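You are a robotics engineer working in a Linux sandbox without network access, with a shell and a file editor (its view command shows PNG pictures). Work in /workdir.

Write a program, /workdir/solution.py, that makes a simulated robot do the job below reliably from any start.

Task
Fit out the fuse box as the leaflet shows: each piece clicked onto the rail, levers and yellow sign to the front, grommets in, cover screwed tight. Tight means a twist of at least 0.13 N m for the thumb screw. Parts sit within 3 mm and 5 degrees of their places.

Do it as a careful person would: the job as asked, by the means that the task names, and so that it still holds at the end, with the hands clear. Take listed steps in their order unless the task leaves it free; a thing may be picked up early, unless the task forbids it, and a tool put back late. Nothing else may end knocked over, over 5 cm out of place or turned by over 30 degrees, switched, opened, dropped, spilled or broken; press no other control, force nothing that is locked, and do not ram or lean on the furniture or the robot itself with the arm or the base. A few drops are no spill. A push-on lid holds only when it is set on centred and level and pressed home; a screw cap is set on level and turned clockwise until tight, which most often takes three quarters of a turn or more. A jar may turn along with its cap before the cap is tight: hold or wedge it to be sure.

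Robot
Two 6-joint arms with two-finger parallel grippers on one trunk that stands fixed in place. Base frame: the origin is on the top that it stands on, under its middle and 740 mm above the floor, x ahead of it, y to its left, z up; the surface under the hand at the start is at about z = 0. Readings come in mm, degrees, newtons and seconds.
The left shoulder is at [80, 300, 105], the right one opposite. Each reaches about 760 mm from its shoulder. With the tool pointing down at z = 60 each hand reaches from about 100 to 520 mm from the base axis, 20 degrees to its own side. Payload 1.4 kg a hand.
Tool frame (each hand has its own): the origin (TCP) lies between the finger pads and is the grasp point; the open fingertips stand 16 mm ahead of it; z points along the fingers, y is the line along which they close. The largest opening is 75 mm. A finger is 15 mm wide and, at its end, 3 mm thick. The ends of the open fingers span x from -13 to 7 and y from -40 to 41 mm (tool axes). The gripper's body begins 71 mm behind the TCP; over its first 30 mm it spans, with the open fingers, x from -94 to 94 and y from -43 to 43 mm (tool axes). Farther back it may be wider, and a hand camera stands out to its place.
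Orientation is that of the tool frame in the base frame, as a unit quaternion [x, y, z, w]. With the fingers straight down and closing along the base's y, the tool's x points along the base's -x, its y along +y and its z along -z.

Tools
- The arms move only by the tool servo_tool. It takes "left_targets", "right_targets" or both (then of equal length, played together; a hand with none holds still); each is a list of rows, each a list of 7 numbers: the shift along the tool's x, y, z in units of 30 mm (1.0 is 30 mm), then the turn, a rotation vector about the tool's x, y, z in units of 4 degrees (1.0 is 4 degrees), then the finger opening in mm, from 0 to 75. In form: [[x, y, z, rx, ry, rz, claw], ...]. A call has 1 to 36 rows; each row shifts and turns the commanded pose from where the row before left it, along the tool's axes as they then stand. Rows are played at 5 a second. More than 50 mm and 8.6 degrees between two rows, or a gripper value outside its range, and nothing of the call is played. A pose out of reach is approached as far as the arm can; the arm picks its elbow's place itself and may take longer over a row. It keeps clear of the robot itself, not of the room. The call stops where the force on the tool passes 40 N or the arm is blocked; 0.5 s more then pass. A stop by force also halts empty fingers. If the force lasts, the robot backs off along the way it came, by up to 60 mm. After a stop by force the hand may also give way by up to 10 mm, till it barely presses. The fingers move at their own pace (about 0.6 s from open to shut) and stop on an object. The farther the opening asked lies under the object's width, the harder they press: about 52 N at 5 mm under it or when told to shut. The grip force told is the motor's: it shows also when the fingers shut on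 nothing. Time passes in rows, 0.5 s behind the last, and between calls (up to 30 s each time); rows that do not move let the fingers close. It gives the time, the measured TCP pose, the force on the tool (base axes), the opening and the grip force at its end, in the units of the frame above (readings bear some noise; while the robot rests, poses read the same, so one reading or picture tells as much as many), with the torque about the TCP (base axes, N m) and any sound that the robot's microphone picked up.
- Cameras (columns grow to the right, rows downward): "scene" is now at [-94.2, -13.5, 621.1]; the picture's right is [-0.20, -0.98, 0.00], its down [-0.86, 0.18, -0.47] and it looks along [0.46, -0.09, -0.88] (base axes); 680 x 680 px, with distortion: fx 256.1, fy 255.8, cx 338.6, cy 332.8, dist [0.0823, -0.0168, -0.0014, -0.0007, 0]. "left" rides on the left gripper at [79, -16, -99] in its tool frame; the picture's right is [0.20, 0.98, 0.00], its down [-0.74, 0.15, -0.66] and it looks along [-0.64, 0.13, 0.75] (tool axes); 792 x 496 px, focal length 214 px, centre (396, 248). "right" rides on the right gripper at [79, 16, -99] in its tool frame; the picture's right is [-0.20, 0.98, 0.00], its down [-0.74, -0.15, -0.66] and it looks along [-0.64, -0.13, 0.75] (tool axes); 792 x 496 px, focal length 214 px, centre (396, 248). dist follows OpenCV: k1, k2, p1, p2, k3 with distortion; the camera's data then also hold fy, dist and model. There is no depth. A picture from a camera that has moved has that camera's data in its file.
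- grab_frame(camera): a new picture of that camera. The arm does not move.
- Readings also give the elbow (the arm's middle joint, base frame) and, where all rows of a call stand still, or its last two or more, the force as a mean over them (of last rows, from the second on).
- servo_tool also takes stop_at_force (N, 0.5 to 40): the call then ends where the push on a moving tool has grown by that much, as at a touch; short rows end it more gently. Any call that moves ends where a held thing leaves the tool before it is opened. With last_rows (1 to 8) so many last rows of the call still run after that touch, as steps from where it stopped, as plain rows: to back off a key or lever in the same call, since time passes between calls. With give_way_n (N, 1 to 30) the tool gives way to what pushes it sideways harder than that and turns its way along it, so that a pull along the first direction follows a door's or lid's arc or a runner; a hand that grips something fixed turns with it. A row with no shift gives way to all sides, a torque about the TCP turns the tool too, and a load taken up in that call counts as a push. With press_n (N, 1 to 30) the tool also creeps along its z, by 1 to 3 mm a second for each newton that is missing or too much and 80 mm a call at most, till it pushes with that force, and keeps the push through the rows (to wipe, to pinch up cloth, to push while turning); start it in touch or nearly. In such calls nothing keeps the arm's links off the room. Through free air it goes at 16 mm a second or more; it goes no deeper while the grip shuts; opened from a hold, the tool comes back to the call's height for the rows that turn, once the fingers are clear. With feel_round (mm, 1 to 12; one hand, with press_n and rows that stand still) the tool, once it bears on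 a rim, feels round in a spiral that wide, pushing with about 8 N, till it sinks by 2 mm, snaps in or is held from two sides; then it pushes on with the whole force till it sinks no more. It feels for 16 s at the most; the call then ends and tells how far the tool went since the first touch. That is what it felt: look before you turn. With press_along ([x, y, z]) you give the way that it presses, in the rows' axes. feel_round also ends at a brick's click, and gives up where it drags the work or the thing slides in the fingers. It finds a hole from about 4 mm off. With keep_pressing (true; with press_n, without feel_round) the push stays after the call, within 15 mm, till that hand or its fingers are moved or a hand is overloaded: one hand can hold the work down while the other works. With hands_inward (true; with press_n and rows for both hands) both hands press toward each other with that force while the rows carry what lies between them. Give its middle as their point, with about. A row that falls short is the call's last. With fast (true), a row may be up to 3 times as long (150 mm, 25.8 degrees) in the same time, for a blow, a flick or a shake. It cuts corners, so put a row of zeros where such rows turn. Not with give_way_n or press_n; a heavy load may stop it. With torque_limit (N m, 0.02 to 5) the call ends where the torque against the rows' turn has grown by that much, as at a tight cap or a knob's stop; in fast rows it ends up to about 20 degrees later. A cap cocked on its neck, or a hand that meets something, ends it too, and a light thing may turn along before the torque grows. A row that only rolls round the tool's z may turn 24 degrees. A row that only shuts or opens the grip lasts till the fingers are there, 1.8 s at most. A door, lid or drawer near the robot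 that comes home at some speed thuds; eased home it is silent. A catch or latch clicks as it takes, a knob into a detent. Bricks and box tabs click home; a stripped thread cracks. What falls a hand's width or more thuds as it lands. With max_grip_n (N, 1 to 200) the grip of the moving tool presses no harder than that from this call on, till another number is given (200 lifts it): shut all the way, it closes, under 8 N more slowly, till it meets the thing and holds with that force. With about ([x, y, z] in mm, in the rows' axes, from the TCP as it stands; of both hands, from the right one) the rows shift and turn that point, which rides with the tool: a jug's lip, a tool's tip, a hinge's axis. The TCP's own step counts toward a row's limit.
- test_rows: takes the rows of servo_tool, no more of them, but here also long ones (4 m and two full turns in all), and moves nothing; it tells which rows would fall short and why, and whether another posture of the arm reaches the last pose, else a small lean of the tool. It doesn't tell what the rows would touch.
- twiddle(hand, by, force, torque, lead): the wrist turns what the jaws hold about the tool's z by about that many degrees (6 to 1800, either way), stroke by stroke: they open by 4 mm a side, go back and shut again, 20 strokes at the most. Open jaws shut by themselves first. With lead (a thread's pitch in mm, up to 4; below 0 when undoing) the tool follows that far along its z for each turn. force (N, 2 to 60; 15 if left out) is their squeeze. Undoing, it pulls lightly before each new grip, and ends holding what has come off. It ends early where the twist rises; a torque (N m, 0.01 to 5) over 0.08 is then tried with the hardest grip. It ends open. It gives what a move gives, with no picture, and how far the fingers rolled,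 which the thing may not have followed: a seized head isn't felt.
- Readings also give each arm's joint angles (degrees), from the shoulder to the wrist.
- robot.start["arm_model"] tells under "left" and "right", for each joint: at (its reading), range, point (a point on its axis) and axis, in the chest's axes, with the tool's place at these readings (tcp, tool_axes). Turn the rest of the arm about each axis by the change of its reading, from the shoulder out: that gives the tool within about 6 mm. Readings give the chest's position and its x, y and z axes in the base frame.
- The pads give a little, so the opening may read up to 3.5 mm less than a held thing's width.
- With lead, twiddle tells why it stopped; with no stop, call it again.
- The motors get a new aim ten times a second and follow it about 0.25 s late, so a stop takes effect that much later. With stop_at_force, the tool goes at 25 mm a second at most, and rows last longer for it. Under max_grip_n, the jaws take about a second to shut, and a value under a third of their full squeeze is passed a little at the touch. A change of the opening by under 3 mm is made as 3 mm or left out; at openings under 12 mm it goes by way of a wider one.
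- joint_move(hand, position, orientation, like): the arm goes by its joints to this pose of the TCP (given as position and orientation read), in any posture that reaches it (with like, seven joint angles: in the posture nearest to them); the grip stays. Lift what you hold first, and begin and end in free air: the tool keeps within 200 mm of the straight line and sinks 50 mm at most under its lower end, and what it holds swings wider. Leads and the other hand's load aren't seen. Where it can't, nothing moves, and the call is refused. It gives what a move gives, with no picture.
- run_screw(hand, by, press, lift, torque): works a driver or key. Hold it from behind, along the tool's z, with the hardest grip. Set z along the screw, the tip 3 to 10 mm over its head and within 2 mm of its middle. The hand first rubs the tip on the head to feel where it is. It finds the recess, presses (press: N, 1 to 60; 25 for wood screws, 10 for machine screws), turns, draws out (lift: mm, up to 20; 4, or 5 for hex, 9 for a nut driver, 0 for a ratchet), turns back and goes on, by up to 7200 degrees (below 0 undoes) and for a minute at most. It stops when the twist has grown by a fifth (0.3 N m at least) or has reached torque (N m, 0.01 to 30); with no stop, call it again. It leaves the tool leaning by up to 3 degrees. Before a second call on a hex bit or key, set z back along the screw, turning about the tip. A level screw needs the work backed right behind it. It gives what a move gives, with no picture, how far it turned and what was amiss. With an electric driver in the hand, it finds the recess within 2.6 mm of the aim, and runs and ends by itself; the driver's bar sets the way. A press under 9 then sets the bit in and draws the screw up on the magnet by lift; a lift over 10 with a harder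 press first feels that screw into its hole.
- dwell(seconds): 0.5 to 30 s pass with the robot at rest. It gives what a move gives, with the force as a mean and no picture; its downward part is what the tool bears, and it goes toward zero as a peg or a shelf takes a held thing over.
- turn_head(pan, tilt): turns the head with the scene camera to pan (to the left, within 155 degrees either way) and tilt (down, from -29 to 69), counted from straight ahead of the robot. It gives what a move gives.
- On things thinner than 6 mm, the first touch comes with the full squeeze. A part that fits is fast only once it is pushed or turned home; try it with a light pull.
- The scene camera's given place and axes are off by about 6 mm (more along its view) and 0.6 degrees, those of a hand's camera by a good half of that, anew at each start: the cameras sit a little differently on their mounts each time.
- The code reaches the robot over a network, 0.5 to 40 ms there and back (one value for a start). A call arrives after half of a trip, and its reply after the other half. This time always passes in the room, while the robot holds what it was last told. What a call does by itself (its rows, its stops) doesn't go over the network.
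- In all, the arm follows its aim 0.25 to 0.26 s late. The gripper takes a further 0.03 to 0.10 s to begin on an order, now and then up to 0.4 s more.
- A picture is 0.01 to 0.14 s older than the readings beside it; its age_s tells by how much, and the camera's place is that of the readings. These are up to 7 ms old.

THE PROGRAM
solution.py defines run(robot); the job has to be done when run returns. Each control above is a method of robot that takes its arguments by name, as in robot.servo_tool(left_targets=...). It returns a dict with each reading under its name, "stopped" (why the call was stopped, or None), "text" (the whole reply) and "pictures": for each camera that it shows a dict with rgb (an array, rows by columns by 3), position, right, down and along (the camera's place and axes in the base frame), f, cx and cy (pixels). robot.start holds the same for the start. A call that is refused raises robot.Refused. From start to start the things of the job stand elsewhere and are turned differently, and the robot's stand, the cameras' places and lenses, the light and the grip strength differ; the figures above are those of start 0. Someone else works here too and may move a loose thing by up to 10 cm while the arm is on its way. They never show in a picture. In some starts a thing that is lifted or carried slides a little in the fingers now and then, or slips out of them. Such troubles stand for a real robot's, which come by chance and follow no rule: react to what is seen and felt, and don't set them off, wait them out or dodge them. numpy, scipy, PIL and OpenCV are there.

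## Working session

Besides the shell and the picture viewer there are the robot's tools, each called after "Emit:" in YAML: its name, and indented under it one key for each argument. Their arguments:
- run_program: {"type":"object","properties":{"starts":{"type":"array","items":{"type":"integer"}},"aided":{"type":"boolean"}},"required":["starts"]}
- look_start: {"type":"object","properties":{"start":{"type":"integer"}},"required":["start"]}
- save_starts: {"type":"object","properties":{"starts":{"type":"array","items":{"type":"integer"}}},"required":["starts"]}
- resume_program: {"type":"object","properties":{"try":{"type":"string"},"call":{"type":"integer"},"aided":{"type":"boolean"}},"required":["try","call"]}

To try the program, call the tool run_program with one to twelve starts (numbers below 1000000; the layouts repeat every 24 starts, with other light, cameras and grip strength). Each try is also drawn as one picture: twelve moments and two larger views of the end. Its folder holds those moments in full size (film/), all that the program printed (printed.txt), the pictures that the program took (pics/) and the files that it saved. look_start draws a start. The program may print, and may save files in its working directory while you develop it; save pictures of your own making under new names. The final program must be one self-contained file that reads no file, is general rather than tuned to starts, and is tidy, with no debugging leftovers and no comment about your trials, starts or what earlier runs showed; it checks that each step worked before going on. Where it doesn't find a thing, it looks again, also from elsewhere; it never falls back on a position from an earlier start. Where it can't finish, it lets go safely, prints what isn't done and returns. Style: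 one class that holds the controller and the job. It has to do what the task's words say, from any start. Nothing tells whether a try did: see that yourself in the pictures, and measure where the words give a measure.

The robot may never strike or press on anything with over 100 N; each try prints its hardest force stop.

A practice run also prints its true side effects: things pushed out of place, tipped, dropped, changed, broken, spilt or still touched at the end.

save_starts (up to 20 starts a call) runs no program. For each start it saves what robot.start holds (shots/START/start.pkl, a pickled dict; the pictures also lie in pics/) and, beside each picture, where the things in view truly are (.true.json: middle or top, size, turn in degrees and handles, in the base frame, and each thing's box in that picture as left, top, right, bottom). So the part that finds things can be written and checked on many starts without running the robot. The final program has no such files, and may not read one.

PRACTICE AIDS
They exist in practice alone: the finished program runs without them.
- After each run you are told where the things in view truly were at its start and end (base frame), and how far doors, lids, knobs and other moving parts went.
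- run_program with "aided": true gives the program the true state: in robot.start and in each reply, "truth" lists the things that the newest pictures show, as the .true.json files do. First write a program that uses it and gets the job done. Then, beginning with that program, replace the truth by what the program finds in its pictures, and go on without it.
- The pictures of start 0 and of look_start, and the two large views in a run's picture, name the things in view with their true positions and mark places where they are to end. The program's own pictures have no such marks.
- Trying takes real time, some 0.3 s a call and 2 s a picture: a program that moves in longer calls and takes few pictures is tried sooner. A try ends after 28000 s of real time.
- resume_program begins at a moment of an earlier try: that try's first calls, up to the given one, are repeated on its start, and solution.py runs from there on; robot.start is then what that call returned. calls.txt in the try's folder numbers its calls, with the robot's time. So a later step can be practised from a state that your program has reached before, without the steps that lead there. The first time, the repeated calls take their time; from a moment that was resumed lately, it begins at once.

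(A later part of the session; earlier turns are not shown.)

View /workdir/v/a.png

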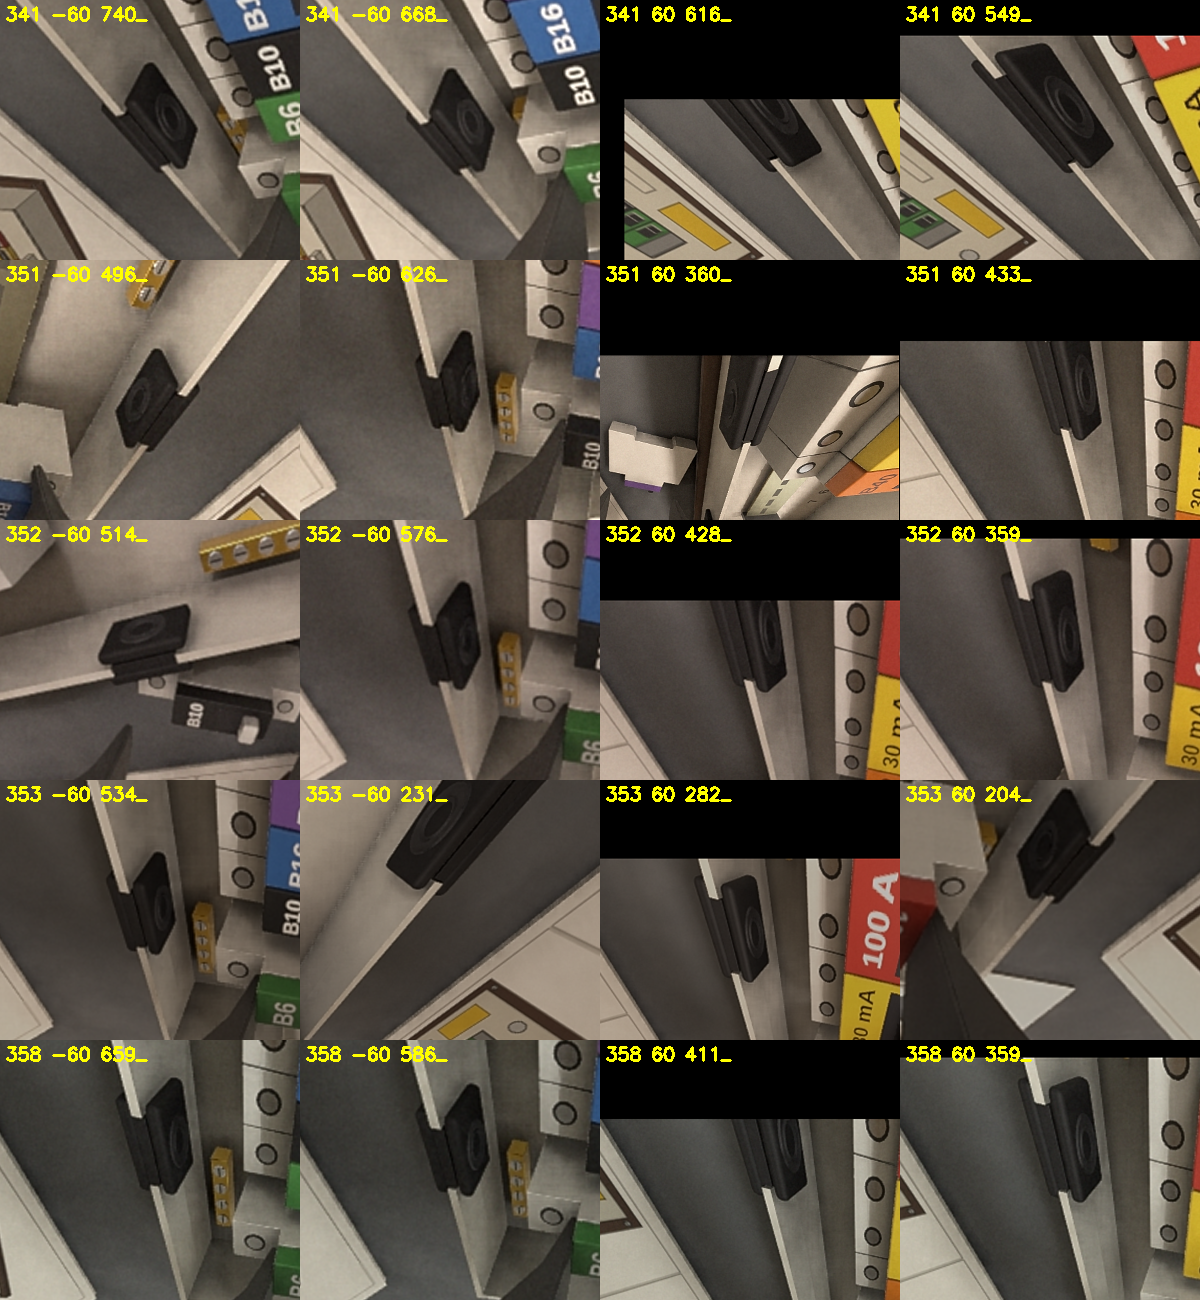

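```bash
cd /workdir && cmp solution.py runs/067_start336/solution.py && echo same && python lint.py && grep -n -i -E "trace|\bmark\(|open\(|pickle|truth|json|debug|todo|start [0-9]|trial|imwrite|np\.(load|save)|sleep" solution.py; grep -n "^class \|^import\|^from\|print(" solution.py | cut -c1-140; sed -n 1,22p solution.py; tail -32 solution.py; cat runs/067_start3*/printed.txt | sed -E 's/the (red|yellow|orange|purple|blue|black|green|blanking|cable|thumb) [a-z]+( trip| switch)?/X/' | sort | uniq -c | sort -rn; grep -c slipped runs/067_start3*/printed.txt
```

```text
same
unused def run
unused def __init__
undefined set()
undefined attrs set()
11:import contextlib
12:import functools
13:import itertools
14:from types import SimpleNamespace as Record
16:import cv2
17:import numpy as np
18:from numpy.linalg import inv, norm
19:from scipy.optimize import least_squares
20:from scipy.sparse.csgraph import dijkstra
21:from scipy.spatial import ConvexHull, cKDTree
22:from scipy.spatial.transform import Rotation
930:class FuseBoxFitter:
2201:            print('A piece may not be clicked in.')
2396:                print('Trying again: %s.' % trouble)
2407:                print('While standing clear: %s.' % trouble)
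2416:            print('The fuse box is fitted out.')
2418:            print('Stopped: %s.' % trouble)
2419:            print('Not done: %s.' % ', '.join(kind or action.__name__ for action, kind, _ in steps))
"""Fits out the fuse box: grommets, rail pieces, cover and thumb screws.

Things are known by their shapes and found by matching those shapes to the edges
in the cameras' pictures. The box serves as a target for calibrating the arms. A
planner chooses grasps, and sets a thing down on the bench for a new grasp where
no single grasp takes it to its place.

Lengths are in mm and angles in degrees; poses are 4 x 4 matrices. The box's frame
has x to the right, y to the back and z up, with its origin on the bench.
"""
import contextlib
import functools
import itertools
from types import SimpleNamespace as Record

import cv2
import numpy as np
from numpy.linalg import inv, norm
from scipy.optimize import least_squares
from scipy.sparse.csgraph import dijkstra
from scipy.spatial import ConvexHull, cKDTree
from scipy.spatial.transform import Rotation
            except self.troubles as trouble:
                if thing and thing.seated:
                    return
                print('Trying again: %s.' % trouble)
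                self.mishaps.append(self.tool())
        raise RuntimeError('no more tries')

    def stand_clear(self):
        """Sets down what the hand holds and folds the arm."""
        for _ in range(3):
            try:
                self.recover(None)
                return self.park()
            except self.troubles as trouble:
                print('While standing clear: %s.' % trouble)

    def work(self):
        steps = self.steps()
        try:
            self.take_stock()
            while steps:
                self.do_step(*steps[0])
                steps.pop(0)
            print('The fuse box is fitted out.')
        except (LookupError, *self.troubles) as trouble:
            print('Stopped: %s.' % trouble)
            print('Not done: %s.' % ', '.join(kind or action.__name__ for action, kind, _ in steps))
        self.stand_clear()


def run(robot):
    FuseBoxFitter(robot).work()
     10 The fuse box is fitted out.
      9 Trying again: X is not where it was.
      8 Trying again: X slipped out.
      5 Trying again: the hand is held up.
      3 Trying again: X did not stay as it was set down.
      1 Trying again: the screw does not find its thread.
      1 Trying again: X was out of reach.
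      1 Trying again: X is out of reach.
      1 Trying again: X had to be pushed.
      1 Trying again: X does not click in.
runs/067_start336/printed.txt:2
runs/067_start338/printed.txt:1
runs/067_start340/printed.txt:0
runs/067_start341/printed.txt:2
runs/067_start351/printed.txt:3
runs/067_start352/printed.txt:0
runs/067_start353/printed.txt:0
runs/067_start354/printed.txt:0
runs/067_start358/printed.txt:0
runs/067_start359/printed.txt:0
```

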